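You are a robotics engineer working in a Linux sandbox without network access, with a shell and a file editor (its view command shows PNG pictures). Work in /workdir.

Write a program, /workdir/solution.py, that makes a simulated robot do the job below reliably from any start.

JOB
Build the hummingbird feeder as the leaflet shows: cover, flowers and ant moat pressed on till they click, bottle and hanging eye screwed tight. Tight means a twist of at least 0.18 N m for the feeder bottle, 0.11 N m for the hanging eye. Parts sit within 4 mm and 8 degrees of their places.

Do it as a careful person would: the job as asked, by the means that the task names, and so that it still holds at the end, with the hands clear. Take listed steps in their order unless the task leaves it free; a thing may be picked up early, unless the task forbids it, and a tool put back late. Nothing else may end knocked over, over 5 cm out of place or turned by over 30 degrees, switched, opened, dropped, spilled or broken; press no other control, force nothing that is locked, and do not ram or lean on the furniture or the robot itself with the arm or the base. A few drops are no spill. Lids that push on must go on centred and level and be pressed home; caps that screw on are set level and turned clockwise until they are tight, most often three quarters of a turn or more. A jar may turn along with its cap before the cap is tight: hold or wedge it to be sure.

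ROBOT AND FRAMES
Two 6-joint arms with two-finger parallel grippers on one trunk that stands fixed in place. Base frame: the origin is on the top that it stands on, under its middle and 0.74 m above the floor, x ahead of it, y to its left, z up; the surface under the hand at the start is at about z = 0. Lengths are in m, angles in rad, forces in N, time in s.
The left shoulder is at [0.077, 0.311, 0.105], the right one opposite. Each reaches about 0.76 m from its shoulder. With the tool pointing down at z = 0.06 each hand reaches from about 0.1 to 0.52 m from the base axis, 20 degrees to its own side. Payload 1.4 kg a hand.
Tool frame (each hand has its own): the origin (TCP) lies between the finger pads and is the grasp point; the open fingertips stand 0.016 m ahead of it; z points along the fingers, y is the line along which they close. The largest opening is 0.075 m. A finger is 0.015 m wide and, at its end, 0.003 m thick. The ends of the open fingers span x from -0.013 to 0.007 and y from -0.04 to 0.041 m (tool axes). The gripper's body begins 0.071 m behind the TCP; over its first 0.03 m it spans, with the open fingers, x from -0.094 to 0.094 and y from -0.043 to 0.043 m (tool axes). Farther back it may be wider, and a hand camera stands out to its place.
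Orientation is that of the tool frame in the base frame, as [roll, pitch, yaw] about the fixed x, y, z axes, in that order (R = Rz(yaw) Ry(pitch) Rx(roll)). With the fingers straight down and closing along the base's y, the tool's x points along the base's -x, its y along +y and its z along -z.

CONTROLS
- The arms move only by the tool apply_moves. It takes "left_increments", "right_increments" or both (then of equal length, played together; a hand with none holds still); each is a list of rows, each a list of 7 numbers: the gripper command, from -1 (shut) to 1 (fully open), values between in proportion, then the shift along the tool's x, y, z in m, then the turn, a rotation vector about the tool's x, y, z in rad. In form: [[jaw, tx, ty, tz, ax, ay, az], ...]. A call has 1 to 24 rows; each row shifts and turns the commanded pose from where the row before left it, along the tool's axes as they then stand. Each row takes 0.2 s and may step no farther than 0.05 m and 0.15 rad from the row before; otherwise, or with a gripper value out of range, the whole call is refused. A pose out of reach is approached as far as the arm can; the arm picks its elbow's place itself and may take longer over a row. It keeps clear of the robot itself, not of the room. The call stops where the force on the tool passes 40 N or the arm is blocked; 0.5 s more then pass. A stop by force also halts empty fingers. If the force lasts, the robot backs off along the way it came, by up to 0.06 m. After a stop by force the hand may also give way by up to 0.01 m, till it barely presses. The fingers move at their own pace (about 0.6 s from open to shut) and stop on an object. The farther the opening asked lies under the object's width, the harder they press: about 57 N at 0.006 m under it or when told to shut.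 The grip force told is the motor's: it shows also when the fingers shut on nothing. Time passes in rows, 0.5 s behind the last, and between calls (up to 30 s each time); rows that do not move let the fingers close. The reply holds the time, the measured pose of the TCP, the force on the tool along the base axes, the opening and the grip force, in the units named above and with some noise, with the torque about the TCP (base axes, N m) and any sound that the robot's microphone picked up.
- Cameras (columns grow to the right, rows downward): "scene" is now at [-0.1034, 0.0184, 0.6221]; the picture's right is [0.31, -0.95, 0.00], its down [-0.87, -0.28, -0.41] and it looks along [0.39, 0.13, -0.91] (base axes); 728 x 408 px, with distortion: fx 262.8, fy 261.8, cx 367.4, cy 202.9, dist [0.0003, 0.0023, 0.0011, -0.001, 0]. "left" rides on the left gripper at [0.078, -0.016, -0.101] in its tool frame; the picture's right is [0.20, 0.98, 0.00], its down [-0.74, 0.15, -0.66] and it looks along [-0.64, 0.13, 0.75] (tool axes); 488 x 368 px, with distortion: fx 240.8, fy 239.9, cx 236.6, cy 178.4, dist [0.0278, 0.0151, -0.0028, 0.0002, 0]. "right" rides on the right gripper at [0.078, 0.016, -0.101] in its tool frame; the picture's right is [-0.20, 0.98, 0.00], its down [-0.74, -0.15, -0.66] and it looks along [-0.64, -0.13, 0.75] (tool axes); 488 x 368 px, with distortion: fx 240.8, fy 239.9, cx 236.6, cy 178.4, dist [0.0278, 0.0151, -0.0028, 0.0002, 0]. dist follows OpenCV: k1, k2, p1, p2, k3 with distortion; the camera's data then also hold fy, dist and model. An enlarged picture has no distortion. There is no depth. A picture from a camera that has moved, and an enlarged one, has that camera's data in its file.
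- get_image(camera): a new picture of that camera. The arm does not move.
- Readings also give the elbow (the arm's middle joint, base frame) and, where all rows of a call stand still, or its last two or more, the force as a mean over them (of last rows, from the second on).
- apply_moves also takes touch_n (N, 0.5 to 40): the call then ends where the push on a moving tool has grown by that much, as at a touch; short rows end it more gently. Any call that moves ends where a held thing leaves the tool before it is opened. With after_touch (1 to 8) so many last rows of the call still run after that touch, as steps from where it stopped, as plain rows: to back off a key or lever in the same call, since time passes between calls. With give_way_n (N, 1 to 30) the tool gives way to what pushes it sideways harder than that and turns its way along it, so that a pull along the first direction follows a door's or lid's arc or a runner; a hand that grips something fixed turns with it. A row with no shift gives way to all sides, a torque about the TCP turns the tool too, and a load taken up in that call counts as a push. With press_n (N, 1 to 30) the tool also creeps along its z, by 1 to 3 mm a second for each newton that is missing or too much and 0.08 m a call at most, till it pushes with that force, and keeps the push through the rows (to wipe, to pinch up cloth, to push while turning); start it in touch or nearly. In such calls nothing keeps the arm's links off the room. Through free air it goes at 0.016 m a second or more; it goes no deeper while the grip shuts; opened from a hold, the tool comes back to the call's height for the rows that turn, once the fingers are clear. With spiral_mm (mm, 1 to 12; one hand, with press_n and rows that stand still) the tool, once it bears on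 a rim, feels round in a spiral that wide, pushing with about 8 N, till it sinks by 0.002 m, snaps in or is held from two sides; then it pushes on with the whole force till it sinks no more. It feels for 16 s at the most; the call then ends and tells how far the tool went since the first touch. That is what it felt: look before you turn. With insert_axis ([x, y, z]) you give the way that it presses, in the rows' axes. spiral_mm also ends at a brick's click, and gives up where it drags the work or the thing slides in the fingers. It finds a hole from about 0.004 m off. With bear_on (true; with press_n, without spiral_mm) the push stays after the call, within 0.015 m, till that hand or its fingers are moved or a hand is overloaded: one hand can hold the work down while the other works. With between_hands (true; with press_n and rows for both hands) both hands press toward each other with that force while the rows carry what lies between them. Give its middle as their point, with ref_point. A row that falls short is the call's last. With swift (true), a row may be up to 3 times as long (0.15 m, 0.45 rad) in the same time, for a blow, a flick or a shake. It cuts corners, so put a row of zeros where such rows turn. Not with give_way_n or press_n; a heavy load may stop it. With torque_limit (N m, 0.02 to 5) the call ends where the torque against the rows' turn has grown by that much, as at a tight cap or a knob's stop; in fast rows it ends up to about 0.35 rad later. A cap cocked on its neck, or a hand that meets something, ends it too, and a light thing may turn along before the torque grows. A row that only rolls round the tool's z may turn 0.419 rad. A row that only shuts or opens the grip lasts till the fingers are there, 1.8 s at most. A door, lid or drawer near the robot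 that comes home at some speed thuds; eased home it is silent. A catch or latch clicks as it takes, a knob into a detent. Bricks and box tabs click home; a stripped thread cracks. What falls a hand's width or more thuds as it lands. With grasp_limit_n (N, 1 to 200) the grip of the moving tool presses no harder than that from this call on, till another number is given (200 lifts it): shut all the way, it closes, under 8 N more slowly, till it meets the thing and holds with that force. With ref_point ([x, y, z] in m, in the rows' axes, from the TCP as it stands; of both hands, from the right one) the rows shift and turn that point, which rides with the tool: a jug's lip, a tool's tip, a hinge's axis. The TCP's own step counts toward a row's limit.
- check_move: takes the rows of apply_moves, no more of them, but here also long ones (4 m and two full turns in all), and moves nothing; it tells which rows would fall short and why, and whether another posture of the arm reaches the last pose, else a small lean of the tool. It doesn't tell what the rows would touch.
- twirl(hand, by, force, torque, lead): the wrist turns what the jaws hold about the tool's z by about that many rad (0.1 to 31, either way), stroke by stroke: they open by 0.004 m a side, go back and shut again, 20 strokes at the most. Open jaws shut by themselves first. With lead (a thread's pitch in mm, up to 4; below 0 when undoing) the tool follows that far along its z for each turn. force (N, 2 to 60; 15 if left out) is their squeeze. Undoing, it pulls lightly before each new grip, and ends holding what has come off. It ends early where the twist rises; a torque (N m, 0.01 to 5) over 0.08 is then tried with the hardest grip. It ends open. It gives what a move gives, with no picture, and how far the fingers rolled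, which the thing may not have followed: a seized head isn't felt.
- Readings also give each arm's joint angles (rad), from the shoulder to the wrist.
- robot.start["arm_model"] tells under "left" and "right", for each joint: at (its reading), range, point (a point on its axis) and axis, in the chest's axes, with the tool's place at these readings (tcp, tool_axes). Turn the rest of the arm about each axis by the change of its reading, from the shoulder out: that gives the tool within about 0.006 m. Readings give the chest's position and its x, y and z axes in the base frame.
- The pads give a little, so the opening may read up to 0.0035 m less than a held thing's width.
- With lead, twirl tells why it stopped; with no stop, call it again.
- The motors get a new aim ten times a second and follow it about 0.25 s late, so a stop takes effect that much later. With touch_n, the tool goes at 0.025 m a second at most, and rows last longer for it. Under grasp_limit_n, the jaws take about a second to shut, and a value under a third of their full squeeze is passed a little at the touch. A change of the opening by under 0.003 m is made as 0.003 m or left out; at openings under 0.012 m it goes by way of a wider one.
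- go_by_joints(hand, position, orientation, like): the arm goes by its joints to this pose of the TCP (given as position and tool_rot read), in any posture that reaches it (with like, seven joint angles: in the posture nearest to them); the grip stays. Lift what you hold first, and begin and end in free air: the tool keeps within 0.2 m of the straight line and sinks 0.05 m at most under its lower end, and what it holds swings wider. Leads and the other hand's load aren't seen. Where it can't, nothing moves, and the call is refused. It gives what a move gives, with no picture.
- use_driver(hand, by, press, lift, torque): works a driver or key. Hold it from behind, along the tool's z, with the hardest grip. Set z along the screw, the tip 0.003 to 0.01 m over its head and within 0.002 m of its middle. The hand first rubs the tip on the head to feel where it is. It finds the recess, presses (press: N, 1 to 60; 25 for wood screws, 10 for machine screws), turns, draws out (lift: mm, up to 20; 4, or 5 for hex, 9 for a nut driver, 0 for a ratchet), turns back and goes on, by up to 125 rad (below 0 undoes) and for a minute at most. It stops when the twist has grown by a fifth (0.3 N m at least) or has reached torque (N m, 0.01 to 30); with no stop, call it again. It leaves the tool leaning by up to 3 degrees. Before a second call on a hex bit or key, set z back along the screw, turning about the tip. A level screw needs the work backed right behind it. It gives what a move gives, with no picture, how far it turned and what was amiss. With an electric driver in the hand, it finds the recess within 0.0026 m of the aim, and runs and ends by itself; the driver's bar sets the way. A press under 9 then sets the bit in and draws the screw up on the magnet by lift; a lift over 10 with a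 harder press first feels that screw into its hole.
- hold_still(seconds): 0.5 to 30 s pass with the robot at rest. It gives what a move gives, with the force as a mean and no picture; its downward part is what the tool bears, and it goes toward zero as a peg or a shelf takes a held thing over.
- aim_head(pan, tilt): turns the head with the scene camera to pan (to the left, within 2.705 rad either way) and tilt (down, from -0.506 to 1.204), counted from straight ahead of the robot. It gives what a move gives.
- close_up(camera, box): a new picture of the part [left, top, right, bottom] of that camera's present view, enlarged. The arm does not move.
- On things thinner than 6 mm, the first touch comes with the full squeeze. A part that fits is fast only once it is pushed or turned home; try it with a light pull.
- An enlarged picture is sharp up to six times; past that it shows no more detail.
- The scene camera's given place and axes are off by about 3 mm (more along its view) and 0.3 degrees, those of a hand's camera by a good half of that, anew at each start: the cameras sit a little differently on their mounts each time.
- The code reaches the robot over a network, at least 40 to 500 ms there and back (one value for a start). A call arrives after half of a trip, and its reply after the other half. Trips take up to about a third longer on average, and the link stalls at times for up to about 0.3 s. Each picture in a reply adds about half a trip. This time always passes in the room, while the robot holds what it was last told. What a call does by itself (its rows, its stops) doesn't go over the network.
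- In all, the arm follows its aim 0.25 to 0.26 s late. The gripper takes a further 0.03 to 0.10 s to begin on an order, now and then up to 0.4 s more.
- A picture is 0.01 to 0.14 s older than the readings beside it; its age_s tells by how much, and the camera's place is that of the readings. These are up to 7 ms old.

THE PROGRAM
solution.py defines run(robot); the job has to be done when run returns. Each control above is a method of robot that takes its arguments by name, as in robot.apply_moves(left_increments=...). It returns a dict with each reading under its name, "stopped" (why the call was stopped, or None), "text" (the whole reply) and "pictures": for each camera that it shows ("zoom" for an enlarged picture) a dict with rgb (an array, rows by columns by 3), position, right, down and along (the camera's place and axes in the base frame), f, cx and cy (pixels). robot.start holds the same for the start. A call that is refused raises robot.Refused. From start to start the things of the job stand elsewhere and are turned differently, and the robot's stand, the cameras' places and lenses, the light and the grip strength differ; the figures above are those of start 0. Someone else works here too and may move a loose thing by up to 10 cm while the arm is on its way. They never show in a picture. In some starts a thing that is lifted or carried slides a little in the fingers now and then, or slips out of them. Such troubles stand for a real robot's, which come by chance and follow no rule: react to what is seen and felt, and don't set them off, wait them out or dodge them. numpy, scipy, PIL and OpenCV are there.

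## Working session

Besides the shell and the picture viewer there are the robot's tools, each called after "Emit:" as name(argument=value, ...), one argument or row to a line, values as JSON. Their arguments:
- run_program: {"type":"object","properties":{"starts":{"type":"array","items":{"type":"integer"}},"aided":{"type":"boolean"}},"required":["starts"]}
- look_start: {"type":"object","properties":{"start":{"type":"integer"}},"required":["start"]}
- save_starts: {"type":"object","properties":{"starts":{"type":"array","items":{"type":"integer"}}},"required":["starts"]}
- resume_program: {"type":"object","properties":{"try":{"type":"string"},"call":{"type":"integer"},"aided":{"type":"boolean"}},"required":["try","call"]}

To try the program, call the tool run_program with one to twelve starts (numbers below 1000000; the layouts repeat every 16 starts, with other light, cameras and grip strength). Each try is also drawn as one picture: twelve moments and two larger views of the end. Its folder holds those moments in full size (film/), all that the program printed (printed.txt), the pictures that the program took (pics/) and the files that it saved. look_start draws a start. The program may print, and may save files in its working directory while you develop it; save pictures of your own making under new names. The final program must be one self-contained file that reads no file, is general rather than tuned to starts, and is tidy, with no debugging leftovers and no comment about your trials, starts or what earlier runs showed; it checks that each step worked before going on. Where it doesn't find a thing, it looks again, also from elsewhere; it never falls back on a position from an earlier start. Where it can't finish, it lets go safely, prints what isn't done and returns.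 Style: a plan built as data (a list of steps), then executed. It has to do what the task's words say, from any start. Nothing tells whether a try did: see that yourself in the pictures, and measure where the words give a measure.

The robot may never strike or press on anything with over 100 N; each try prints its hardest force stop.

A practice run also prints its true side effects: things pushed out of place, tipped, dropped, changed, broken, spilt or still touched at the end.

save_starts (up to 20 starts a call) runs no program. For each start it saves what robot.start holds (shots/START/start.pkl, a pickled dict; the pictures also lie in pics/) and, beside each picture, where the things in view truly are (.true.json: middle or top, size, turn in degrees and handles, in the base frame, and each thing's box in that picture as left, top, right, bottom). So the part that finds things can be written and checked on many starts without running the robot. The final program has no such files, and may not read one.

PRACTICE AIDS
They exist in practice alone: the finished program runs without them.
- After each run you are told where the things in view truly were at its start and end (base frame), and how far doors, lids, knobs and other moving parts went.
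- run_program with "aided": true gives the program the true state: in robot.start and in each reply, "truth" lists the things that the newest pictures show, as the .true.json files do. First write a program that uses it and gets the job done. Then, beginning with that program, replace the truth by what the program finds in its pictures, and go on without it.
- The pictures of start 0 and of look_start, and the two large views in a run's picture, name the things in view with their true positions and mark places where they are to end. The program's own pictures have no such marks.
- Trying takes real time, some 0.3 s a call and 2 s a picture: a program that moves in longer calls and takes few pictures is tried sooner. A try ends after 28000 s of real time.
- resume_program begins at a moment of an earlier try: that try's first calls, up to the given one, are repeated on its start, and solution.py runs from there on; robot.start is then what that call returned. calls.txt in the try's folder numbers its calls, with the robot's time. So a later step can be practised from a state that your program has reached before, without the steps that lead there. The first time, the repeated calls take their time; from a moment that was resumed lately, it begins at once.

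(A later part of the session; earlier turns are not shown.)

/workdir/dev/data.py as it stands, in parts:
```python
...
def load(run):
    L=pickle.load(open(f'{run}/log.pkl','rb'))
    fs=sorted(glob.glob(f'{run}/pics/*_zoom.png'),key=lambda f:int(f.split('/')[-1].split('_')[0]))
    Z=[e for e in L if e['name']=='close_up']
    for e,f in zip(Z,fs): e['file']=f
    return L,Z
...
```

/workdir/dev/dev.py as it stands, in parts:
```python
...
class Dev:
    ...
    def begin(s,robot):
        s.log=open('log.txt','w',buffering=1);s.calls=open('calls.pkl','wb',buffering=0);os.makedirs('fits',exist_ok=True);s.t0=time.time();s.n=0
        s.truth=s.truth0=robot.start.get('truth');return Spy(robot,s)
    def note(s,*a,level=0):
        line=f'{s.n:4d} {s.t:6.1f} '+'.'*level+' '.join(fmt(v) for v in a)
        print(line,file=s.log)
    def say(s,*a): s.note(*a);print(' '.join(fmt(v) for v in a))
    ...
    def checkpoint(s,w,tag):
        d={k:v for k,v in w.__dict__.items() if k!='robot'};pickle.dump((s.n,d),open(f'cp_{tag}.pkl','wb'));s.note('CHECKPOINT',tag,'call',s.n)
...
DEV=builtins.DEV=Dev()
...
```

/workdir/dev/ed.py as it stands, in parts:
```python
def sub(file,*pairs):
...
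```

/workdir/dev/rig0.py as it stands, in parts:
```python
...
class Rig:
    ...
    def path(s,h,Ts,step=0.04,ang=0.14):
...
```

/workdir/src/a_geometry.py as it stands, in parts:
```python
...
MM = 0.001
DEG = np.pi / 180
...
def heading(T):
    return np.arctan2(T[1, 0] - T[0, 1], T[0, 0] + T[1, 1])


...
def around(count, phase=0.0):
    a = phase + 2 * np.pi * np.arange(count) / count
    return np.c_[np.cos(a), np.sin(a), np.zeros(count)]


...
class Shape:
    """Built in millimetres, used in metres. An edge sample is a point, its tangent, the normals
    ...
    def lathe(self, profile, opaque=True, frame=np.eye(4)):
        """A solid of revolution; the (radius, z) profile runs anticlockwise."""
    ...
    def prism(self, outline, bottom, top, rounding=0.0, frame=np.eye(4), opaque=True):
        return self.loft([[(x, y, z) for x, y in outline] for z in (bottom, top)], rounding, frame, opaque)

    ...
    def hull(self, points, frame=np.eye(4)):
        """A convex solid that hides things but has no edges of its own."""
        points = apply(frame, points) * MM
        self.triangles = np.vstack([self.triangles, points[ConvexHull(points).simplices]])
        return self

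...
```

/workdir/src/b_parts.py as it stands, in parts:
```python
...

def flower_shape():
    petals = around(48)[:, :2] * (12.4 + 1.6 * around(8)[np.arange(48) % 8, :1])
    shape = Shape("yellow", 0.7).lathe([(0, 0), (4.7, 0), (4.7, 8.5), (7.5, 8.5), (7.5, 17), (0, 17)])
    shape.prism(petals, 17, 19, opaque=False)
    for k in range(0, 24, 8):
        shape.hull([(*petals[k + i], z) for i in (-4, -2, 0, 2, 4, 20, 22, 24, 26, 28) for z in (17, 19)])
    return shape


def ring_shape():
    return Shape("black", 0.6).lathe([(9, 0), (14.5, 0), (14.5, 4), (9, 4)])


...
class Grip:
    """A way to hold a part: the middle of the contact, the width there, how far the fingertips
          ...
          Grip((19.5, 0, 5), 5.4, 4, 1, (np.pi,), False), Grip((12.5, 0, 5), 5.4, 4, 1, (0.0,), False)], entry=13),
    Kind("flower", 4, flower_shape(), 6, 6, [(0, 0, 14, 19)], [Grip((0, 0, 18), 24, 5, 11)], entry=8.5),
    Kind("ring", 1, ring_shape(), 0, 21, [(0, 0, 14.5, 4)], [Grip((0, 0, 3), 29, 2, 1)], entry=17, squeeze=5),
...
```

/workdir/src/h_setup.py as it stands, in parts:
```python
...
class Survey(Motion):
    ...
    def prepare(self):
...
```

```bash
cd /workdir && cat src/g_motion.py src/h_setup.py solution.py dev/dev.py dev/ed.py
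```

```text
from f_sight import *  # BUILD


# --------------------------------------------------------------------------------------
# Moving: keeping clear of things, travelling, and fine alignment
# --------------------------------------------------------------------------------------

HEAD_POLE = [(0, 0, 0.06, 0.04), (-0.01, 0, 0.045, 0.8), (-0.06, 0, 0.045, 0.8)]
LOW_THINGS = 25 * MM  # the jig and the parts board are lower than this
FOLDED = np.array([0.0, -0.35, 1.68, 1.4, 0.0, 0.0])
LEANING = np.array([0.0, 0.3, 1.02, 1.62, 0.0, 0.0])


def hand_spheres(arm, opening):
    """Spheres (x, y, z, radius) that make up a hand, in its own frame."""
    sections, spheres = np.array(FINGER_SECTIONS), []
    for z in (14, 8, 0, -11, -24, -40, -56):
        x0, x1, inner, outer = [np.interp(z, sections[:, 0], column) for column in sections.T[1:]]
        radius = max(2.0, (outer - inner) / 2)
        spheres += [(x, side * (opening / MM / 2 + (inner + outer) / 2), z, radius)
                    for x in np.linspace(x0 + radius, x1 - radius, 3) for side in (1, -1)]
    spheres += [(x, y * (12 + opening / MM / 2), -84, 24) for x in (-76, -44, -12) for y in (-1, 0, 1)]
    spheres += [(-44, 0, z, 42) for z in (-125, -165, -200)]
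    lens = arm.camera.nominal[:3, 3] / MM
    spheres += [(*(lens + (8, 0, -10)), 22), (50, lens[1], -125, 12), (20, lens[1], -140, 12)]
    return np.array(spheres) * MM


def distances(spheres, cylinders):
    """The least distance of each set of spheres from upright cylinders that stand on the table."""
    aside = np.hypot(*(spheres[..., None, k] - cylinders[:, k] for k in (0, 1))) - cylinders[:, 2]
    above = spheres[..., None, 2] - cylinders[:, 3]
    apart = np.where((aside > 0) & (above > 0), np.hypot(aside, above), np.maximum(aside, above))
    return (apart.min(-1) - spheres[..., 3]).min(-1)


def carried(frames, spheres):
    """Spheres given in a frame, in the base frame for each pose of it."""
    centres = spheres[:, :3] @ np.swapaxes(frames[..., :3, :3], -1, -2) + frames[..., None, :3, 3]
    return np.concatenate([centres, np.broadcast_to(spheres[:, 3:], centres[..., :1].shape)], -1)


class Motion(Sight):
    backdrop = None

    def link_spheres(self, frames):
        along = np.array([(0, 0, z, 0.04) for z in (0.0, 0.06, 0.12, 0.19, 0.255)])
        return np.concatenate([carried(frames[..., link, :, :], along) for link in (1, 2)], -2)

    def furniture(self):
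        """The head's pole, and the leaflet and wall that stand behind the row of parts."""
        dish, cover = self.all("dish")[0], self.all("cover")[0]
        if self.backdrop is None and dish.found and cover.found:
            ways = around(4, heading(dish.pose))
            ways = ways[np.argsort(np.abs(ways @ (dish.centre - cover.centre)))[:2]]
            back = max(ways, key=lambda way: way @ dish.centre)
            self.backdrop = [(*(dish.centre + back * (9 + behind))[:2], 9, top) for behind, top in ((0.24, 0.27), (0.38, 2))]
        return np.array(HEAD_POLE + (self.backdrop or []))

    def obstacles(self, arm, without=()):
        cylinders = [HEAD_POLE] + [[(*other.base[:2, 3], 0.055, 0.15)] for other in self.arms]
        cylinders += [thing.bulk() for thing in self.things
                      if thing.found and thing is not arm.load and thing not in without]
        return np.vstack(cylinders)

    def clearance(self, arm, postures, opening, cylinders, floor=0.0, load=None):
        """For each posture, the least distance of the hand and its load from everything else."""
        frames, spheres = link_frames(arm.base, postures), hand_spheres(arm, opening)
        if load:
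            points = load.kind.shape.edges[:, :3]
            points = points[np.unique(np.round(points / 0.012), axis=0, return_index=True)[1]]
            spheres = np.vstack([spheres, np.c_[apply(load.local, points), np.full(len(points), 2 * MM)]])
        spheres, (upper_arm, forearm) = carried(frames[:, 6], spheres), np.split(self.link_spheres(frames), 2, 1)
        bulky = spheres[:, spheres[0, :, 3] > 0.02]
        from_self = norm(bulky[:, :, None, :3] - upper_arm[:, None, :, :3]) - bulky[:, :, None, 3] - 0.04
        return np.min([distances(spheres, cylinders), distances(forearm, cylinders), from_self.min((1, 2)),
                       (spheres[..., 2] - spheres[..., 3]).min(1) - floor], 0)

    def route(self, arm, goal):
        """Corner postures of a way to a goal that keeps clear of everything."""
        other = self.arms[arm is self.arms[0]]
        frames = link_frames(other.base, other.posture)
        x, y, z, radius = np.vstack([self.link_spheres(frames), carried(frames[6], hand_spheres(other, WIDEST))[::4]]).T
        cylinders = np.vstack([self.obstacles(arm), self.furniture(), np.c_[x, y, radius + 0.02, z + radius]])
        start = arm.posture
        ends = self.clearance(arm, np.array([start, goal]), arm.opening, cylinders, LOW_THINGS, arm.load)

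        def rated(corners):
            legs = zip(corners, corners[1:])
            postures = np.vstack([np.linspace(a, b, int(np.abs(b - a).max() / 0.05) + 2) for a, b in legs])
            places = arm.tool(postures)[:, :3, 3]
            wanted = np.min([end + 0.2 * norm(places - place) for end, place in zip(ends, places[[0, -1]])], 0)
            free = self.clearance(arm, postures, arm.opening, cylinders, LOW_THINGS, arm.load)
            lack = np.maximum(np.minimum(wanted, 0.028) - free - 3 * MM, 0)
            return 200 * (lack.max() + lack.mean()) + norm(np.diff(corners, axis=0)).sum(), lack.max(), corners

        best = rated(np.linspace(start, goal, 4))
        for _ in range(250):
            if not best[1]:
                break
            corners = best[2].copy()
            corners[1:3] += self.random.normal([0, -0.7, -0.2, 0, 0, 0], 0.5, (2, 6)) * self.random.choice([0.05, 0.12, 0.3])
            corners[1:3] = np.clip(corners[1:3], JOINT_RANGES[:, 0] + 0.14, JOINT_RANGES[:, 1] - 0.14)
            best = min(best, rated(corners), key=lambda item: item[0])
        DEV.note("route", best[0], best[1] / MM, _, level=2)  # DEV
        if best[1] > 0.012:
            raise Failure(f"the {arm.name} arm has no clear way")
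        return best[2]

    def play(self, arm, aims, **options):
        """Send aims to the robot; tells whether the call was stopped."""
        rows = arm.rows(aims)
        for first in range(0, len(rows), 24):
            reply = self.robot.apply_moves(**{arm.name + "_increments": rows[first:first + 24]}, **options)
            arm.take_reading(reply)
            DEV.played(self, arm, reply)  # DEV
            if reply["stopped"] or "out of reach" in reply["text"]:
                arm.lose_aim()
                return True
        return False

    def follow(self, arm, readings, free=True):
        """Move along a path of joint readings; free tells that nothing will be touched."""
        aims, strain, expected = arm.aims_along(readings)
        start = arm.reading
        if self.play(arm, aims):
            raise Failure(f"the {arm.name} arm was stopped on its way")
        DEV.note("  follow", arm.name, (expected - arm.reading) / MM, "s", strain, "cB", np.array(arm.droop_and_friction(arm.reading)) / MM, level=2)  # DEV
        if free:
            arm.learn(np.vstack([start, readings]), strain, expected)

    def travel(self, arm, goal):
        corners = self.route(arm, goal)
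        lengths = np.cumsum([0] + [max(np.abs(b - a).max(), 3 * norm(gap(arm.tool(a), arm.tool(b))[:3])) + 1e-9
                                   for a, b in zip(corners, corners[1:])])
        count = int(lengths[-1] / 0.1) + 4
        speeds = np.minimum(np.minimum(np.arange(count), np.arange(count)[::-1]) + 0.5, 3)
        along = np.cumsum(speeds) / speeds.sum() * lengths[-1]
        self.follow(arm, arm.readings_for(np.array([np.interp(along, lengths, joint) for joint in corners.T]).T))

    def straight(self, arm, goal, step=6 * MM, free=True):
        """Move the hand along a straight line, as far as the arm can."""
        postures = arm.solve(line_to(arm.hand.pose, goal, step))
        postures = postures[np.cumprod(leeway(postures) > min(0.0, leeway(arm.posture))) > 0]
        if len(postures):
            self.follow(arm, arm.readings_for(postures), free)

    def park(self, arm, swing):
        """Swing an arm outward, out of the scene camera's view and out of the other arm's way."""
        goal = (LEANING if swing > 1.5 else FOLDED) + np.eye(6)[0] * swing * np.sign(arm.base[1, 3])
        if self.clearance(arm, np.linspace(FOLDED, goal, 12), WIDEST, self.furniture()).min() < 0:
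            goal = FOLDED
        if np.abs(goal - arm.posture).max() > 0.15:
            self.travel(arm, goal)

    def trim(self, arm, point, error, tolerance, free=True):
        """Take out a small error of the pose at a point, using the joints that do it most exactly."""
        J = arm.jacobian(point)
        weighted, wanted = J / tolerance[:, None], error / tolerance

        def solution(joints):
            used = weighted * joints
            step = np.linalg.solve(used.T @ used + np.eye(6), used.T @ wanted)
            return np.sum((wanted - used @ step) ** 2) + np.sum((0.0012 * used) ** 2), step

        step = min((solution(np.array(joints)) for joints in itertools.product((0, 1), repeat=6) if any(joints)),
                   key=lambda item: item[0])[1]
        tiny = (np.abs(step) > 1e-6) & (np.abs(step) < SLIP_STEP)
        run_up = np.where(tiny, step + 2 * SLIP_STEP * np.where(np.abs(J[2]) > 0.02, np.sign(J[2]), -np.sign(step)), 0)
        DEV.note("  trim", error[:3] / MM, error[3:] / DEG, "step", step / MM, level=1)  # DEV
        self.follow(arm, arm.reading + np.array([run_up] * 2 * int(tiny.any()) + [step]), free)
from g_motion import *  # BUILD


# --------------------------------------------------------------------------------------
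# Getting to know the table and the arms
# --------------------------------------------------------------------------------------

# How far the left and the right arm are swung aside, and the head's pan and tilt
LOOKOUTS = [((2.0, 0.0), 0.25, 1.0), ((2.42, 1.2), 0.5, 0.95), ((1.3, -0.3), -0.1, 1.1)]
AS_LAID_OUT = deviations(5, 0.5, 0.3, 8)


class Survey(Motion):
    def stand_up(self, arm):
        """Raise a hand over everything that may be on the table."""
        T = arm.hand.pose
        outward = np.cross(unit((T - arm.base)[:3, 3] * [1, 1, 0]), UP)
        self.straight(arm, pose([*T[:2, 3], 0.19], rot(0.55 * outward) @ T[:3, :3]), 20 * MM)

    def survey(self, spread):
        """Check every loose thing with the scene camera and search for those that are missing."""
        for thing in self.things:
            thing.unchecked = thing.found and not thing.parent
        for swings, pan, tilt in LOOKOUTS:
            for arm, swing in zip(self.arms, swings):
                self.park(arm, swing)
            self.robot.aim_head(pan=pan, tilt=tilt)
            self.snap(self.scene, np.array(PATCHES))
            for thing in self.things:
                if thing.unchecked:
                    thing.found, thing.unchecked = self.look(self.scene, thing), False
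            if not all(thing.found for thing in self.things):
                self.search(KINDS, spread)
            if all(thing.found for thing in self.things):
                return

    def viewpoints(self, arm, thing, count):
        """Postures, as unlike each other as may be, from which a hand's camera faces a thing."""
        turns = self.random.uniform([-0.3, -0.7, -np.pi], [0.3, 0.3, np.pi], (600, 3))
        hands = np.array([pose(thing.centre) @ spin(z) @ DOWN @ pose(turn=[x, y, 0]) @ pose([0.0, 0.0, -0.115])
                          for x, y, z in turns])
        postures = arm.solve(hands)
        postures = postures[leeway(postures) > 0.12]
        if len(postures):
            cylinders = np.vstack([self.obstacles(arm), self.furniture()])
            postures = postures[self.clearance(arm, postures, WIDEST, cylinders, LOW_THINGS) > 0.035]
        chosen = [postures[norm(postures[:, 4:]).argmin()]] if len(postures) else []
        while 0 < len(chosen) < min(count, len(postures)):
            apart = norm((postures[:, None] - np.array(chosen)) * [1, 1, 1, 1, 2, 0.6]).min(1)
            chosen.append(postures[apart.argmax()])
        return chosen[:1] + sorted(chosen[1:], key=lambda posture: posture[5])

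    def calibrate(self, arm):
        """Learn the errors of an arm's readings by looking at the large parts from several sides."""
        seen = 0
        large = sorted(self.all("dish") + self.all("cover"), key=lambda thing: norm(thing.centre - arm.base[:3, 3]))
        for thing, count in zip(large, (4, 2)):
            for posture in self.viewpoints(arm, thing, count):
                self.travel(arm, posture)
                self.look_at_fingers(arm)
                seen += self.look(arm.camera, thing, tries=12)
        DEV.note("calibrated", arm.name, self.belief.mean[arm.errors] / MM, self.belief.mean[arm.parent.slot] / MM, self.belief.mean[arm.hand.slot] / MM)  # DEV
        if seen < 3:
            raise Failure(f"the {arm.name} hand's camera could not make out the dish and the cover")
        self.stand_aside(arm)

    def stand_aside(self, arm):
        self.park(arm, LOOKOUTS[0][0][self.arms.index(arm)])

    def prepare(self):
        for arm in self.arms:
            self.stand_up(arm)
        self.search(("dish", "cover"), AS_LAID_OUT)
        self.survey(AS_LAID_OUT)
        DEV.note("missing", [t.name for t in self.things if not t.found])  # DEV
        for arm in self.arms[::-1]:
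            self.calibrate(arm)
import sys;sys.path.insert(0,'/workdir/dev')
from dev import *
from h_setup import *
def run(robot):
    w=Survey(DEV.begin(robot))
    for arm in w.arms: w.stand_up(arm)
    w.survey(deviations(5,0.5,0.3,8))
    DEV.say('missing',[t.name for t in w.things if not t.found],time.time()-DEV.t0)
    for t in w.things: DEV.note(t.name,t.centre/MM,heading(t.pose)/DEG)
    DEV.checkpoint(w,'survey')
    for arm in w.arms[::-1]: w.calibrate(arm)
    DEV.checkpoint(w,'cal')
    DEV.say(time.time()-DEV.t0)
"""Development hooks (not part of the final program)."""
import sys,os,pickle,builtins,time,re
os.environ.setdefault('OMP_NUM_THREADS','1')
sys.path[:0]=['/workdir/src','/workdir/dev','/workdir']
import numpy as np,cv2
from c_vision import *
def fmt(v):
    if isinstance(v,(float,np.floating)): return f'{v:.2f}'
    if isinstance(v,np.ndarray): return '['+' '.join(f'{x:.1f}' for x in v.ravel())+']'
    return str(v)
def overlay(P,items,blockers=(),s=1.5,gain=1.0):
    im=cv2.resize(np.clip(P.rgb[:,:,::-1]*gain,0,255).astype(np.uint8),None,fx=s,fy=s,interpolation=cv2.INTER_CUBIC)
    for i,(sh,T) in enumerate(items):
        e=P.visible_edges(sh,T,[x for j,x in enumerate(items) if j!=i]+list(blockers),4)
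        px=(P.project(apply(T,e.points))+0.5)*s-0.5
        for p,l in zip(px,e.outer): cv2.circle(im,(int(p[0]*16),int(p[1]*16)),10,(0,255,255) if l else (255,255,0),-1,cv2.LINE_AA,4)
    return im
KNOWN=re.compile(r'^(time_s|(left|right)_|chest|head pan|(left|right) joints allow)')
class Spy:
    def __init__(s,robot,dev): s._r=robot;s._d=dev;s.start=robot.start;s.Refused=robot.Refused
    def __getattr__(s,name):
        def f(**k):
            r=getattr(s._r,name)(**k);d=s._d;d.n+=1
            if 'time_s' in r:d.t=r['time_s']
            if r.get('truth'): d.truth=r['truth']
            pickle.dump((d.n,name,k,{a:b for a,b in r.items() if a!='pictures'}),d.calls)
            if name!='close_up':
                x=[l for l in r['text'].split('\n') if l and not KNOWN.match(l) and not l.startswith('truth')]
                if x or r['stopped']: d.note('!!',name,r['stopped'],' | '.join(x)[:400])
            return r
        return f
class Dev:
    n=0;t=0;truth=None;log=None
    def begin(s,robot):
        s.log=open('log.txt','w',buffering=1);s.calls=open('calls.pkl','wb',buffering=0);os.makedirs('fits',exist_ok=True);s.t0=time.time();s.n=0
        s.truth=s.truth0=robot.start.get('truth');return Spy(robot,s)
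    def note(s,*a,level=0):
        line=f'{s.n:4d} {s.t:6.1f} '+'.'*level+' '.join(fmt(v) for v in a)
        print(line,file=s.log)
    def say(s,*a): s.note(*a);print(' '.join(fmt(v) for v in a))
    def looked(s,w,P,cam,thing,expected,fit,surprise):
        g=gap(expected,fit.pose)
        s.note('look',cam.name,thing.name,'sup',fit.support,fit.count,'sur',round(surprise),'d',g[:3]/MM,g[3:]/DEG,'at',thing.local[:3,3]/MM,lean(thing.pose)/DEG,level=1)
        if s.log:
            bl=w.blockers(cam,thing)
            cv2.imwrite(f'fits/{s.n:04d}_{thing.name}.jpg',overlay(P,[(thing.kind.shape,fit.pose)],bl))
            back=inv(cam.pose)
            pickle.dump(dict(png=cv2.imencode('.png',P.rgb)[1],f=P.f,middle=P.middle,cam=cam.name,campose=cam.pose,name=thing.name,expected=expected,fit=fit.pose,support=fit.support,held=any(a.load is thing for a in w.arms),
                others=[(o.name,back@o.pose) for o in w.things if o.found and o is not thing],hands=[(a.opening,back@a.hand.pose) for a in w.arms]),open(f'fits/{s.n:04d}_{thing.name}.pkl','wb'))
    def played(s,w,arm,reply): pass
    def checkpoint(s,w,tag):
        d={k:v for k,v in w.__dict__.items() if k!='robot'};pickle.dump((s.n,d),open(f'cp_{tag}.pkl','wb'));s.note('CHECKPOINT',tag,'call',s.n)
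    def resume(s,cls,robot,file):
        n,d=pickle.load(open(file,'rb'));w=cls.__new__(cls);w.__dict__.update(d);w.robot=robot;s.n=n;return w
DEV=builtins.DEV=Dev()
def calls(run):
    f=open(f'{run}/calls.pkl','rb');C={}
    while True:
        try: n,name,k,r=pickle.load(f)
        except Exception: return C
        C[n]=(name,k,r)
def loadfit(f):
    from b_parts import KINDS,gripper_shape,BOARD
    d=pickle.load(open(f,'rb'));d['P']=Picture(dict(rgb=cv2.imdecode(d['png'],1),f=d['f'],cx=d['middle'][0]+.5,cy=d['middle'][1]+.5))
    d['block']=[(KINDS[n].shape,T) for n,T in d['others']]+[(gripper_shape(round(o,4)),T) for o,T in d['hands']];d['T']=d['fit'];d['file']=f
    W=d['campose']@d['fit']
    if d['name'] in('flower','eye','bottle') and W[2,3]<0.011: d['block'].append((BOARD,inv(d['campose'])@pose([*W[:2,3],0])))
    return d
def sub(file,*pairs):
    p='/workdir/'+file;s=open(p).read()
    for a,b in zip(pairs[::2],pairs[1::2]):
        if isinstance(a,tuple):
            i=s.index(a[0]);j=s.index(a[1],i+1) if a[1] else len(s);s=s[:i]+b+s[j:]
        else:
            assert s.count(a)>=1,('missing',a);s=s.replace(a,b)
    open(p,'w').write(s)
```

```bash
cd /workdir && cat src/c_vision.py dev/ba.py; cat mont.py; ls runs; ls tmp | head -50
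```

```text
from a_geometry import *  # BUILD


# --------------------------------------------------------------------------------------
# Pictures, and fitting shapes to their edges
# --------------------------------------------------------------------------------------

COLOURS = {
    "red": (lambda r, g, b: r - g - 0.8 * np.maximum(g - b, 0), 0.10, 0.35),
    "green": (lambda r, g, b: np.minimum(g - r, 2 * (g - b)), 0.08, 0.28),
    "yellow": (lambda r, g, b: np.minimum(g, r) - b - 0.5 * np.abs(r - g), 0.40, 0.70),
    "gold": (lambda r, g, b: 0.3 * r + 0.7 * g - b - np.maximum(np.abs(r - g - 0.25) - 0.2, 0) * 3, 0.45, 0.80),
    "black": (lambda r, g, b: -np.maximum(r, g) - 2 * np.abs(r - b), -5.3, -4.8),
}


@dataclass
class Fit:
    """A thing's pose in a camera's frame, and how well the picture bears it out."""
    pose: np.ndarray
    information: np.ndarray
    pull: np.ndarray
    support: float
    count: int


@dataclass
class Edges:
    """The edge samples in view, in the shape's frame. An outer one borders on the background."""
    rows: np.ndarray
    points: np.ndarray
    tangents: np.ndarray
    out: np.ndarray
    outer: np.ndarray


class Picture:
    """An enlarged picture, which has no distortion."""

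    def __init__(self, data):
        self.rgb = np.ascontiguousarray(data["rgb"], np.uint8)
        self.image = cv2.GaussianBlur(self.rgb.astype(np.float32), (0, 0), 0.7)
        self.height, self.width = self.rgb.shape[:2]
        self.f = float(data["f"])
        self.middle = np.array([data["cx"], data["cy"]], float) - 0.5
        self.tone = np.log(self.image + 20)
        self._maps = {}

    def colour(self, name):
        """For each pixel, how far (0 to 1) it has the named colour."""
        if name not in self._maps:
            r, g, b = self.tone.transpose(2, 0, 1)
            measure, low, high = COLOURS[name]
            self._maps[name] = np.clip((measure(r, g, b) - low) / (high - low), 0, 1).astype(np.float32)
        return self._maps[name]

    def project(self, points):
        return points[..., :2] / points[..., 2:] * self.f + self.middle

    def rays(self, pixels):
        flat = (np.asarray(pixels, float) - self.middle) / self.f
        return np.concatenate([flat, np.ones_like(flat[..., :1])], -1)

    def contains(self, pixels, margin=3):
        return ((pixels > margin) & (pixels < [self.width - 1 - margin, self.height - 1 - margin])).all(-1)

    @staticmethod
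    def sample(image, pixels):
        return cv2.remap(image, np.asarray(pixels, np.float32), None, cv2.INTER_LINEAR,
                         borderMode=cv2.BORDER_REPLICATE)

    def visible_edges(self, shape, T, blockers, apart=2.5):
        """T is the shape's pose in the camera's frame; blockers are other shapes with such poses."""
        eye = inv(T)[:3, 3]
        found = shape.outline(eye)
        points = apply(T, found[1])
        pixels = self.project(points)
        keep = np.flatnonzero((points[:, 2] > 0.02) & self.contains(pixels))
        cells = np.floor(pixels[keep] / apart) @ [1, 4096]
        keep = keep[np.unique(cells, return_index=True)[1]]
        lifted = found[1] + found[3] * 0.15 * MM
        for other, at in [(shape, T), *blockers]:
            if len(keep):
                back = inv(at)
                keep = keep[~other.hides(back[:3, 3], apply(back @ T, lifted[keep]))]
        rows, points, tangents, out, limb = [v[keep] for v in found]
        if shape.plain:
            limb[limb] = ~shape.hides(eye, eye + 3 * (lifted[keep][limb] - eye))
        return Edges(rows, points, tangents, out, limb)

    def trace(self, T, edges):
        """Pixels and outward normals of edge samples, and how each moves along its normal with T."""
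        p = apply(T, edges.points)
        plane = np.cross(p, edges.tangents @ T[:3, :3].T)
        plane *= np.where((plane * (edges.out @ T[:3, :3].T)).sum(1) < 0, -1, 1)[:, None]
        plane /= np.maximum(norm(plane[:, :2]), 1e-9)[:, None]
        shift = plane * self.f / p[:, 2:]
        return self.project(p), plane[:, :2], np.hstack([shift, np.cross(p - T[:3, 3], shift)])

    def tint(self, shape, edges, spots, step):
        """How well the colours a step inside and outside of spots suit each edge sample."""
        if not shape.colour:
            return 1.0
        inside, outside = [self.sample(self.colour(shape.colour), spots + step[:, None] * k) for k in (-1, 1)]
        beyond = np.where(edges.outer[:, None], 1 - 0.8 * outside, 0.1 + 0.9 * outside)
        return np.where(shape.edges[edges.rows, 14:] > 0, (0.1 + 0.9 * inside) * beyond, 1.0)

    def crossings(self, shape, edges, pixels, normals, reach, keep=4):
        """Offsets and strengths of the clearest edges along each sample's normal."""
        steps = np.arange(-reach - 2, reach + 3)
        line = pixels[:, None] + normals[:, None] * steps[:, None]
        across = normals[:, None, ::-1] * [1, -1]
        lanes = [self.sample(self.image, line + across * k) for k in (-1.5, 0, 1.5)]
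        profile = sum(lanes) / 3
        slope = norm(profile[:, 2:] - profile[:, :-2]) / 2
        left, mid, right = slope[:, :-2], slope[:, 1:-1], slope[:, 2:]
        floor = max(1.0, 2.2 * np.percentile(slope, 15))
        strength = np.where((mid > left) & (mid >= right) & (mid > floor), mid, 0)
        strength /= strength + 1.5 * floor + 0.04 * profile[:, 2:-2].max(2)
        strength *= mid ** 2 / (mid ** 2 + 0.6 * norm(lanes[2] - lanes[0])[:, 2:-2] ** 2 + 1e-6)
        ringing = mid < 0.22 * cv2.dilate(mid, np.ones((1, 9), np.uint8))
        strength[ringing] *= 0.25
        strength = strength * self.tint(shape, edges, line[:, 2:-2], 2 * normals)
        offsets = steps[2:-2] + (right - left) / np.maximum(4 * mid - 2 * left - 2 * right, 1e-9)
        best = np.argsort(-strength, 1)[:, :keep]
        strength = np.take_along_axis(strength, best, 1)
        return np.where(strength > 0, np.take_along_axis(offsets, best, 1), 1e3), strength

    def edge_tensor(self, blur):
        """The direction of the picture's edges at each pixel, fading where they are faint."""
        blur = 1.4 ** round(np.log(max(blur, 1.0)) / np.log(1.4))
        if blur not in self._maps:
            tone = cv2.GaussianBlur(self.tone, (0, 0), 0.6 * blur)
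            gx, gy = [cv2.Sobel(tone, cv2.CV_32F, *d, scale=blur / 8) for d in ((1, 0), (0, 1))]
            tensor = np.dstack([(gx * gx).sum(2), (gx * gy).sum(2), (gy * gy).sum(2)])
            self._maps[blur] = tensor / (tensor[..., 0] + tensor[..., 2] + 0.06 ** 2)[..., None]
        return self._maps[blur]

    def scores(self, shape, T, moves, step, blockers=()):
        """How well a shape lies on the picture's edges after each of some moves, a step (m) apart."""
        scale = self.f / max(apply(T, shape.centre)[2], 0.03)
        edges = self.visible_edges(shape, T, blockers, max(2.5, shape.radius * scale / 14))
        if len(edges.rows) < 10 or not len(moves):
            return np.zeros(len(moves))
        normals = self.trace(T, edges)[1]
        nx, ny = normals.T
        spots = self.project((apply(T, edges.points)[:, None] + moves).astype(np.float32))
        seen = np.einsum("smk,sk->sm", self.sample(self.edge_tensor(step * scale), spots),
                         np.c_[nx * nx - ny * ny, 4 * nx * ny, ny * ny - nx * nx].astype(np.float32))
        tint = self.tint(shape, edges, spots, (1 + 0.8 * step * scale) * normals)
        return (seen.clip(-0.6) * self.contains(spots, 0) * tint).mean(0)

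    def seek(self, shape, T, spread, blockers, reach):
        """The best pose within reach (m) across the view, moved as its spread makes most likely."""
        centre = apply(T, shape.centre)
        step = max(centre[2] / self.f, reach / 14)
        moves = grid(reach, step)
        score = self.scores(shape, T, moves, step, blockers) * (1 - 0.1 * (norm(moves) / reach) ** 2)
        across = np.c_[np.eye(2), -centre[:2] / centre[2]] @ np.c_[np.eye(3), -skew(centre - T[:3, 3])]
        return nudge(T, spread @ across.T @ np.linalg.solve(across @ spread @ across.T, moves[score.argmax(), :2]))

    def fit(self, shape, expected, spread, blockers=(), reach=0.0, start=None):
        """Fit a shape's pose in the camera's frame. spread is the covariance of the expected pose;
        the shape is first sought within reach (m) across the view."""
        T = expected if start is None else start
        stiffness = np.linalg.inv(spread)
        nothing = Fit(T, np.zeros((6, 6)), np.zeros(6), 0.0, 0)
        if apply(T, shape.centre)[2] < 0.03:
            return nothing
        if reach:
            T = self.seek(shape, T, spread, blockers, reach)
        for scale in (5.0, 3.5, 2.2, 1.4, 1.0, 0.8):
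            if scale in (5.0, 2.2, 1.0):
                edges = self.visible_edges(shape, T, blockers)
                if len(edges.rows) < 12:
                    return nothing
            pixels, normals, J = self.trace(T, edges)
            offsets, strength = self.crossings(shape, edges, pixels, normals, int(2 * scale + 5))
            trust = min(1.0, 60 / len(J)) / (0.5 * scale) ** 2
            step, back = np.zeros(6), gap(T, expected)
            for _ in range(5):
                likely = strength * np.exp(-0.5 * ((offsets - (J @ step)[:, None]) / scale) ** 2)
                share = likely / (likely.sum(1, keepdims=True) + 0.2)
                information = (J.T * share.sum(1)) @ J * trust
                pull = J.T @ (share * offsets).sum(1) * trust
                step = np.linalg.solve(information + stiffness, pull + stiffness @ back)
            T = nudge(T, step)
        support = np.minimum(1, 4 * (strength * (np.abs(offsets - (J @ step)[:, None]) < 1.2)).max(1)).mean()
        return Fit(T, information, pull - information @ step, support, len(J))
from viz import *
def ba(make,p,free,views,scales=(3,2,1.5,1,1,0.8,0.8),prior=2.0,verbose=True):
    """views: list of dict(P,T,[T0,S],[block])"""
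    p=dict(p);p0=dict(p);n=len(free)
    for sc in scales:
        cache={}
        D=[]
        for v in views:
            a=v.get('arg',())
            if a not in cache:
                sh=make(p,*a);shs=[]
                for k in free:
                    for d in (1e-3,-1e-3):
                        q=dict(p);q[k]+=d;s2=make(q,*a)
                        if len(s2.edges)==len(sh.edges):break
                    shs.append((s2,d))
                cache[a]=sh,shs
            sh,shs=cache[a]
            T=v['T'];DD=[]
            for P in [v['P']]+v.get('more',[]):
                e=P.visible_edges(sh,T,v.get('block',()))
                if len(e.rows)<3: continue
                px,nr,J=P.trace(T,e);eye=inv(T)[:3,3]
                G=np.array([((P.project(apply(T,s2.outline(eye,e.rows)[1]))-px)*nr).sum(1)/d for s2,d in shs]).T.reshape(len(px),n)
                G[np.abs(G)>200]=0
                off,st=P.crossings(sh,e,px,nr,int(2*sc+5));DD.append((np.hstack([J,G]),off,st))
            D.append([np.vstack(x) for x in zip(*DD)])
        N=6*len(views)+n;x=np.zeros(N)
        for it in range(6):
            H=np.zeros((N,N));b=np.zeros(N)
            for i,(v,(J,off,st)) in enumerate(zip(views,D)):
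                ix=np.r_[6*i:6*i+6,N-n:N]
                r=off-(J@x[ix])[:,None];l=st*np.exp(-.5*(r/sc)**2);shr=l/(l.sum(1,keepdims=True)+.2)
                H[np.ix_(ix,ix)]+=(J.T*shr.sum(1))@J/sc**2;b[ix]+=J.T@(shr*off).sum(1)/sc**2
                v['sup']=np.minimum(1,4*(st*(np.abs(r)<1.2)).max(1)).mean()
                K=np.linalg.inv(v['S']) if 'S' in v else np.eye(6)*1e2
                H[6*i:6*i+6,6*i:6*i+6]+=K;b[6*i:6*i+6]+=K@gap(v['T'],v.get('T0',v['T']))
            H[N-n:,N-n:]+=np.eye(n)/prior**2;b[N-n:]+=np.array([p0[k]-p[k] for k in free])/prior**2
            x=np.linalg.solve(H,b)
        for i,v in enumerate(views): v['T']=nudge(v['T'],x[6*i:6*i+6])
        for k,d in zip(free,x[N-n:]):p[k]+=d
    sd=np.sqrt(np.diag(np.linalg.inv(H))[N-n:])
    if verbose:
        print(' '.join(f'{k}={p[k]:.2f}({s:.2f})' for k,s in zip(free,sd)));print('sup',np.array([v['sup'] for v in views]))
    return p
def search(P,sh,T0,S,reach,n=6,seed=0):
    rs=np.random.RandomState(seed);best=None
    for i in range(n):
        T=nudge(T0,rs.multivariate_normal(np.zeros(6),S)*(0.6 if i else 0))
        f=P.fit(sh,T0,S,reach=reach,start=T);f=P.fit(sh,T0,S,start=f.pose)
        if best is None or f.support*f.count**.3>best.support*best.count**.3:best=f
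    return best
import sys, cv2, numpy as np
def mont(files, cols, out, scale=1.0, label=True):
    ims=[cv2.imread(f) if isinstance(f,str) else f for f in files]
    if scale!=1: ims=[cv2.resize(i,None,fx=scale,fy=scale,interpolation=cv2.INTER_AREA if scale<1 else cv2.INTER_CUBIC) for i in ims]
    h=max(i.shape[0] for i in ims); w=max(i.shape[1] for i in ims)
    rows=(len(ims)+cols-1)//cols
    M=np.zeros((rows*h,cols*w,3),np.uint8)
    for k,i in enumerate(ims):
        r,c=divmod(k,cols); M[r*h:r*h+i.shape[0],c*w:c*w+i.shape[1]]=i
        if label and isinstance(files[k],str):
            cv2.putText(M,'/'.join(files[k].split('/')[-3::2])[-34:-4],(c*w+3,r*h+12),0,0.4,(0,255,255),1)
    cv2.imwrite(out,M)
if __name__=='__main__':
    mont(sys.argv[4:],int(sys.argv[2]),sys.argv[1],float(sys.argv[3]))
002_start0
003_start0
004_start0
005_start0
006_start12
006_start5
007_start12
008_start0
009_start0
009_start1
009_start15
a.png
a.py
arm_12.pkl
arm_t5.pkl
b.png
b.py
c.png
c.py
d.png
dishV.pkl
parts.pkl
```

View /workdir/start0/pics/000_scene.png

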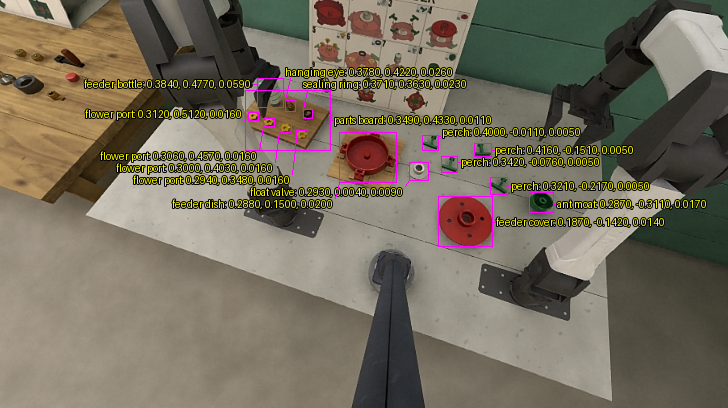

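```bash
cd /workdir && python3 -c "
import json,glob
f=glob.glob('shots/0/pics/*scene.true.json')[0]
d=json.load(open(f))
for t in (d if isinstance(d,list) else d['things']): print({k:v for k,v in t.items() if k not in('box',)})
" | cut -c1-260
PYTHONPATH=dev python3 - <<'E'
from ed import sub
sub('src/b_parts.py',('def flower_shape','def ring_shape'),'''def flower_shape():
    petals = around(48)[:, :2] * (13.4 + 1.7 * around(8)[np.arange(48) % 8, :1])
    shape = Shape("yellow", 0.7).lathe([(0, 0), (4.7, 0), (4.7, 8.2), (8, 8.2), (8, 16.9), (0, 16.9)])
    shape.prism(petals, 16.9, 19, opaque=False)
    for k in range(0, 24, 8):
        shape.hull([(*petals[k + i], z) for i in (-4, -2, 0, 2, 4, 20, 22, 24, 26, 28) for z in (16.9, 19)])
    return shape


''','[(0, 0, 14, 19)], [Grip((0, 0, 18), 24, 5, 11)]','[(0, 0, 15, 19)], [Grip((0, 0, 18), 27.5, 5, 11)]')
E
cat > solution.py <<'E'
import sys;sys.path.insert(0,'/workdir/dev')
from dev import *
from h_setup import *
def run(robot):
    w=Survey(DEV.begin(robot))
    w.prepare()
    DEV.say('missing',[t.name for t in w.things if not t.found],time.time()-DEV.t0)
    for t in w.things: DEV.note(t.name,t.centre/MM,heading(t.pose)/DEG)
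    DEV.checkpoint(w,'cal')
E
```

```text
{'name': 'float valve', 'centre': [0.293, 0.004, 0.009], 'size': [0.054, 0.054, 0.018], 'yaw': -90.0, 'tilt': 0, 'foot_top_z': [0.0, 0.018]}
{'name': 'perch', 'centre': [0.4, -0.011, 0.005], 'size': [0.039, 0.044, 0.01], 'yaw': 173.0, 'tilt': 0, 'foot_top_z': [0.0, 0.01]}
{'name': 'perch', 'centre': [0.342, -0.076, 0.005], 'size': [0.039, 0.044, 0.01], 'yaw': 175.0, 'tilt': 0, 'foot_top_z': [0.0, 0.01]}
{'name': 'perch', 'centre': [0.416, -0.151, 0.005], 'size': [0.039, 0.044, 0.01], 'yaw': -162.0, 'tilt': 0, 'foot_top_z': [0.0, 0.01]}
{'name': 'perch', 'centre': [0.321, -0.217, 0.005], 'size': [0.039, 0.044, 0.01], 'yaw': 159.0, 'tilt': 0, 'foot_top_z': [0.0, 0.01]}
{'name': 'sealing ring', 'centre': [0.371, 0.363, 0.023], 'size': [0.029, 0.029, 0.004], 'yaw': -96.0, 'tilt': 0, 'foot_top_z': [0.021, 0.025]}
{'name': 'feeder cover', 'centre': [0.187, -0.142, 0.014], 'size': [0.133, 0.133, 0.028], 'yaw': -113.0, 'tilt': 0, 'foot_top_z': [0.0, 0.028]}
{'name': 'flower port', 'centre': [0.312, 0.512, 0.016], 'size': [0.028, 0.028, 0.019], 'yaw': -96.0, 'tilt': 0, 'foot_top_z': [0.006, 0.025]}
{'name': 'flower port', 'centre': [0.306, 0.457, 0.016], 'size': [0.028, 0.028, 0.019], 'yaw': -96.0, 'tilt': 0, 'foot_top_z': [0.006, 0.025]}
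{'name': 'flower port', 'centre': [0.3, 0.403, 0.016], 'size': [0.028, 0.028, 0.019], 'yaw': -96.0, 'tilt': 0, 'foot_top_z': [0.006, 0.025]}
{'name': 'flower port', 'centre': [0.294, 0.348, 0.016], 'size': [0.028, 0.028, 0.019], 'yaw': -96.0, 'tilt': 0, 'foot_top_z': [0.006, 0.025]}
{'name': 'feeder bottle', 'centre': [0.384, 0.477, 0.059], 'size': [0.056, 0.056, 0.109], 'yaw': -96.0, 'tilt': 0, 'foot_top_z': [0.004, 0.113]}
{'name': 'ant moat', 'centre': [0.287, -0.311, 0.017], 'size': [0.05, 0.05, 0.033], 'yaw': -99.0, 'tilt': 0, 'foot_top_z': [0.0, 0.033]}
{'name': 'hanging eye', 'centre': [0.378, 0.422, 0.026], 'size': [0.033, 0.016, 0.045], 'yaw': -96.0, 'tilt': 0, 'foot_top_z': [0.004, 0.049]}
{'name': 'parts board', 'centre': [0.349, 0.433, 0.011], 'size': [0.23, 0.15, 0.021], 'yaw': -96.0, 'tilt': 0, 'foot_top_z': [0.0, 0.021]}
{'name': 'feeder dish', 'centre': [0.288, 0.15, 0.02], 'size': [0.156, 0.156, 0.028], 'yaw': -90.0, 'tilt': 0, 'foot_top_z': [0.006, 0.034]}
```

Emit:
run_program(
  starts=[0,15],
)

```text
start 0: the program ran to its end; ended at 160 s after 96 calls; force stops 0; side effects: none; picture: runs/010_start0/film.png
truly, at the start (base frame, m): float valve middle [0.293, 0.004, 0.009], turned -90.0 degrees; perch middle [0.4, -0.011, 0.005], turned 173.0 degrees; perch middle [0.342, -0.076, 0.005], turned 175.0 degrees; perch middle [0.416, -0.151, 0.005], turned -162.0 degrees; perch middle [0.321, -0.217, 0.005], turned 159.0 degrees; sealing ring middle [0.371, 0.363, 0.023], turned -96.0 degrees; feeder cover middle [0.187, -0.142, 0.014], turned -113.0 degrees; flower port middle [0.312, 0.512, 0.016], turned -96.0 degrees; flower port middle [0.306, 0.457, 0.016], turned -96.0 degrees; flower port middle [0.3, 0.403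, 0.016], turned -96.0 degrees; flower port middle [0.294, 0.348, 0.016], turned -96.0 degrees; feeder bottle middle [0.384, 0.477, 0.059], turned -96.0 degrees; ant moat middle [0.287, -0.311, 0.017], turned -99.0 degrees; hanging eye middle [0.378, 0.422, 0.026], turned -96.0 degrees; parts board middle [0.349, 0.433, 0.011], turned -96.0 degrees; feeder dish middle [0.288, 0.15, 0.02], turned -90.0 degrees
truly, at the end (base frame, m): float valve middle [0.293, 0.004, 0.009], turned -90.0 degrees; perch middle [0.4, -0.011, 0.005], turned 173.0 degrees; perch middle [0.342, -0.076, 0.005], turned 175.0 degrees; perch middle [0.416, -0.151, 0.005], turned -162.0 degrees; perch middle [0.321, -0.217, 0.005], turned 159.0 degrees; sealing ring middle [0.371, 0.363, 0.023], turned -96.0 degrees; feeder cover middle [0.187, -0.142, 0.014], turned -113.0 degrees; flower port middle [0.312, 0.512, 0.016], turned -96.0 degrees; flower port middle [0.306, 0.457, 0.016], turned -96.0 degrees; flower port middle [0.3, 0.403, 0.016], turned -96.0 degrees; flower port middle [0.294, 0.348, 0.016], turned -96.0 degrees; feeder bottle middle [0.384, 0.477, 0.059], turned -96.0 degrees; ant moat middle [0.287, -0.311, 0.017], turned -99.0 degrees; hanging eye middle [0.378, 0.422, 0.026], turned -96.0 degrees
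missing [] 163.41

start 15: the program ran to its end; ended at 174 s after 94 calls; force stops 0; side effects: none; picture: runs/010_start15/film.png
truly, at the start (base frame, m): float valve middle [0.194, 0.198, 0.009], turned -113.0 degrees; perch middle [0.334, 0.039, 0.005], turned 142.0 degrees; perch middle [0.243, 0.095, 0.005], turned 130.0 degrees; perch middle [0.187, -0.105, 0.005], turned 144.0 degrees; perch middle [0.233, -0.192, 0.005], turned 107.0 degrees; sealing ring middle [0.528, 0.358, 0.023], turned -130.0 degrees; feeder cover middle [0.161, 0.023, 0.014], turned -135.0 degrees; flower port middle [0.561, 0.516, 0.016], turned -130.0 degrees; flower port middle [0.526, 0.473, 0.016], turned -130.0 degrees; flower port middle [0.491, 0.431, 0.016], turned -130.0 degrees; flower port middle [0.455, 0.389, 0.016], turned -130.0 degrees; feeder bottle middle [0.601, 0.446, 0.059], turned -130.0 degrees; ant moat middle [0.083, -0.084, 0.017], turned -96.0 degrees; hanging eye middle [0.566, 0.404, 0.026], turned -130.0 degrees; feeder dish middle [0.38, 0.185, 0.02], turned -135.0 degrees; parts board middle [0.548, 0.429, 0.011], turned -130.0 degrees
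truly, at the end (base frame, m): float valve middle [0.194, 0.198, 0.009], turned -113.0 degrees; perch middle [0.334, 0.039, 0.005], turned 142.0 degrees; perch middle [0.243, 0.095, 0.005], turned 130.0 degrees; perch middle [0.187, -0.105, 0.005], turned 144.0 degrees; perch middle [0.233, -0.192, 0.005], turned 107.0 degrees; sealing ring middle [0.528, 0.358, 0.023], turned -130.0 degrees; feeder cover middle [0.161, 0.023, 0.014], turned -135.0 degrees; flower port middle [0.561, 0.516, 0.016], turned -130.0 degrees; flower port middle [0.526, 0.473, 0.016], turned -130.0 degrees; flower port middle [0.491, 0.431, 0.016], turned -130.0 degrees; flower port middle [0.455, 0.389, 0.016], turned -130.0 degrees; feeder bottle middle [0.601, 0.446, 0.059], turned -130.0 degrees; ant moat middle [0.083, -0.084, 0.017], turned -96.0 degrees; hanging eye middle [0.566, 0.404, 0.026], turned -130.0 degrees; leaflet middle [0.511, -0.002, 0.133], turned -132.0 degrees
missing [] 177.14
```

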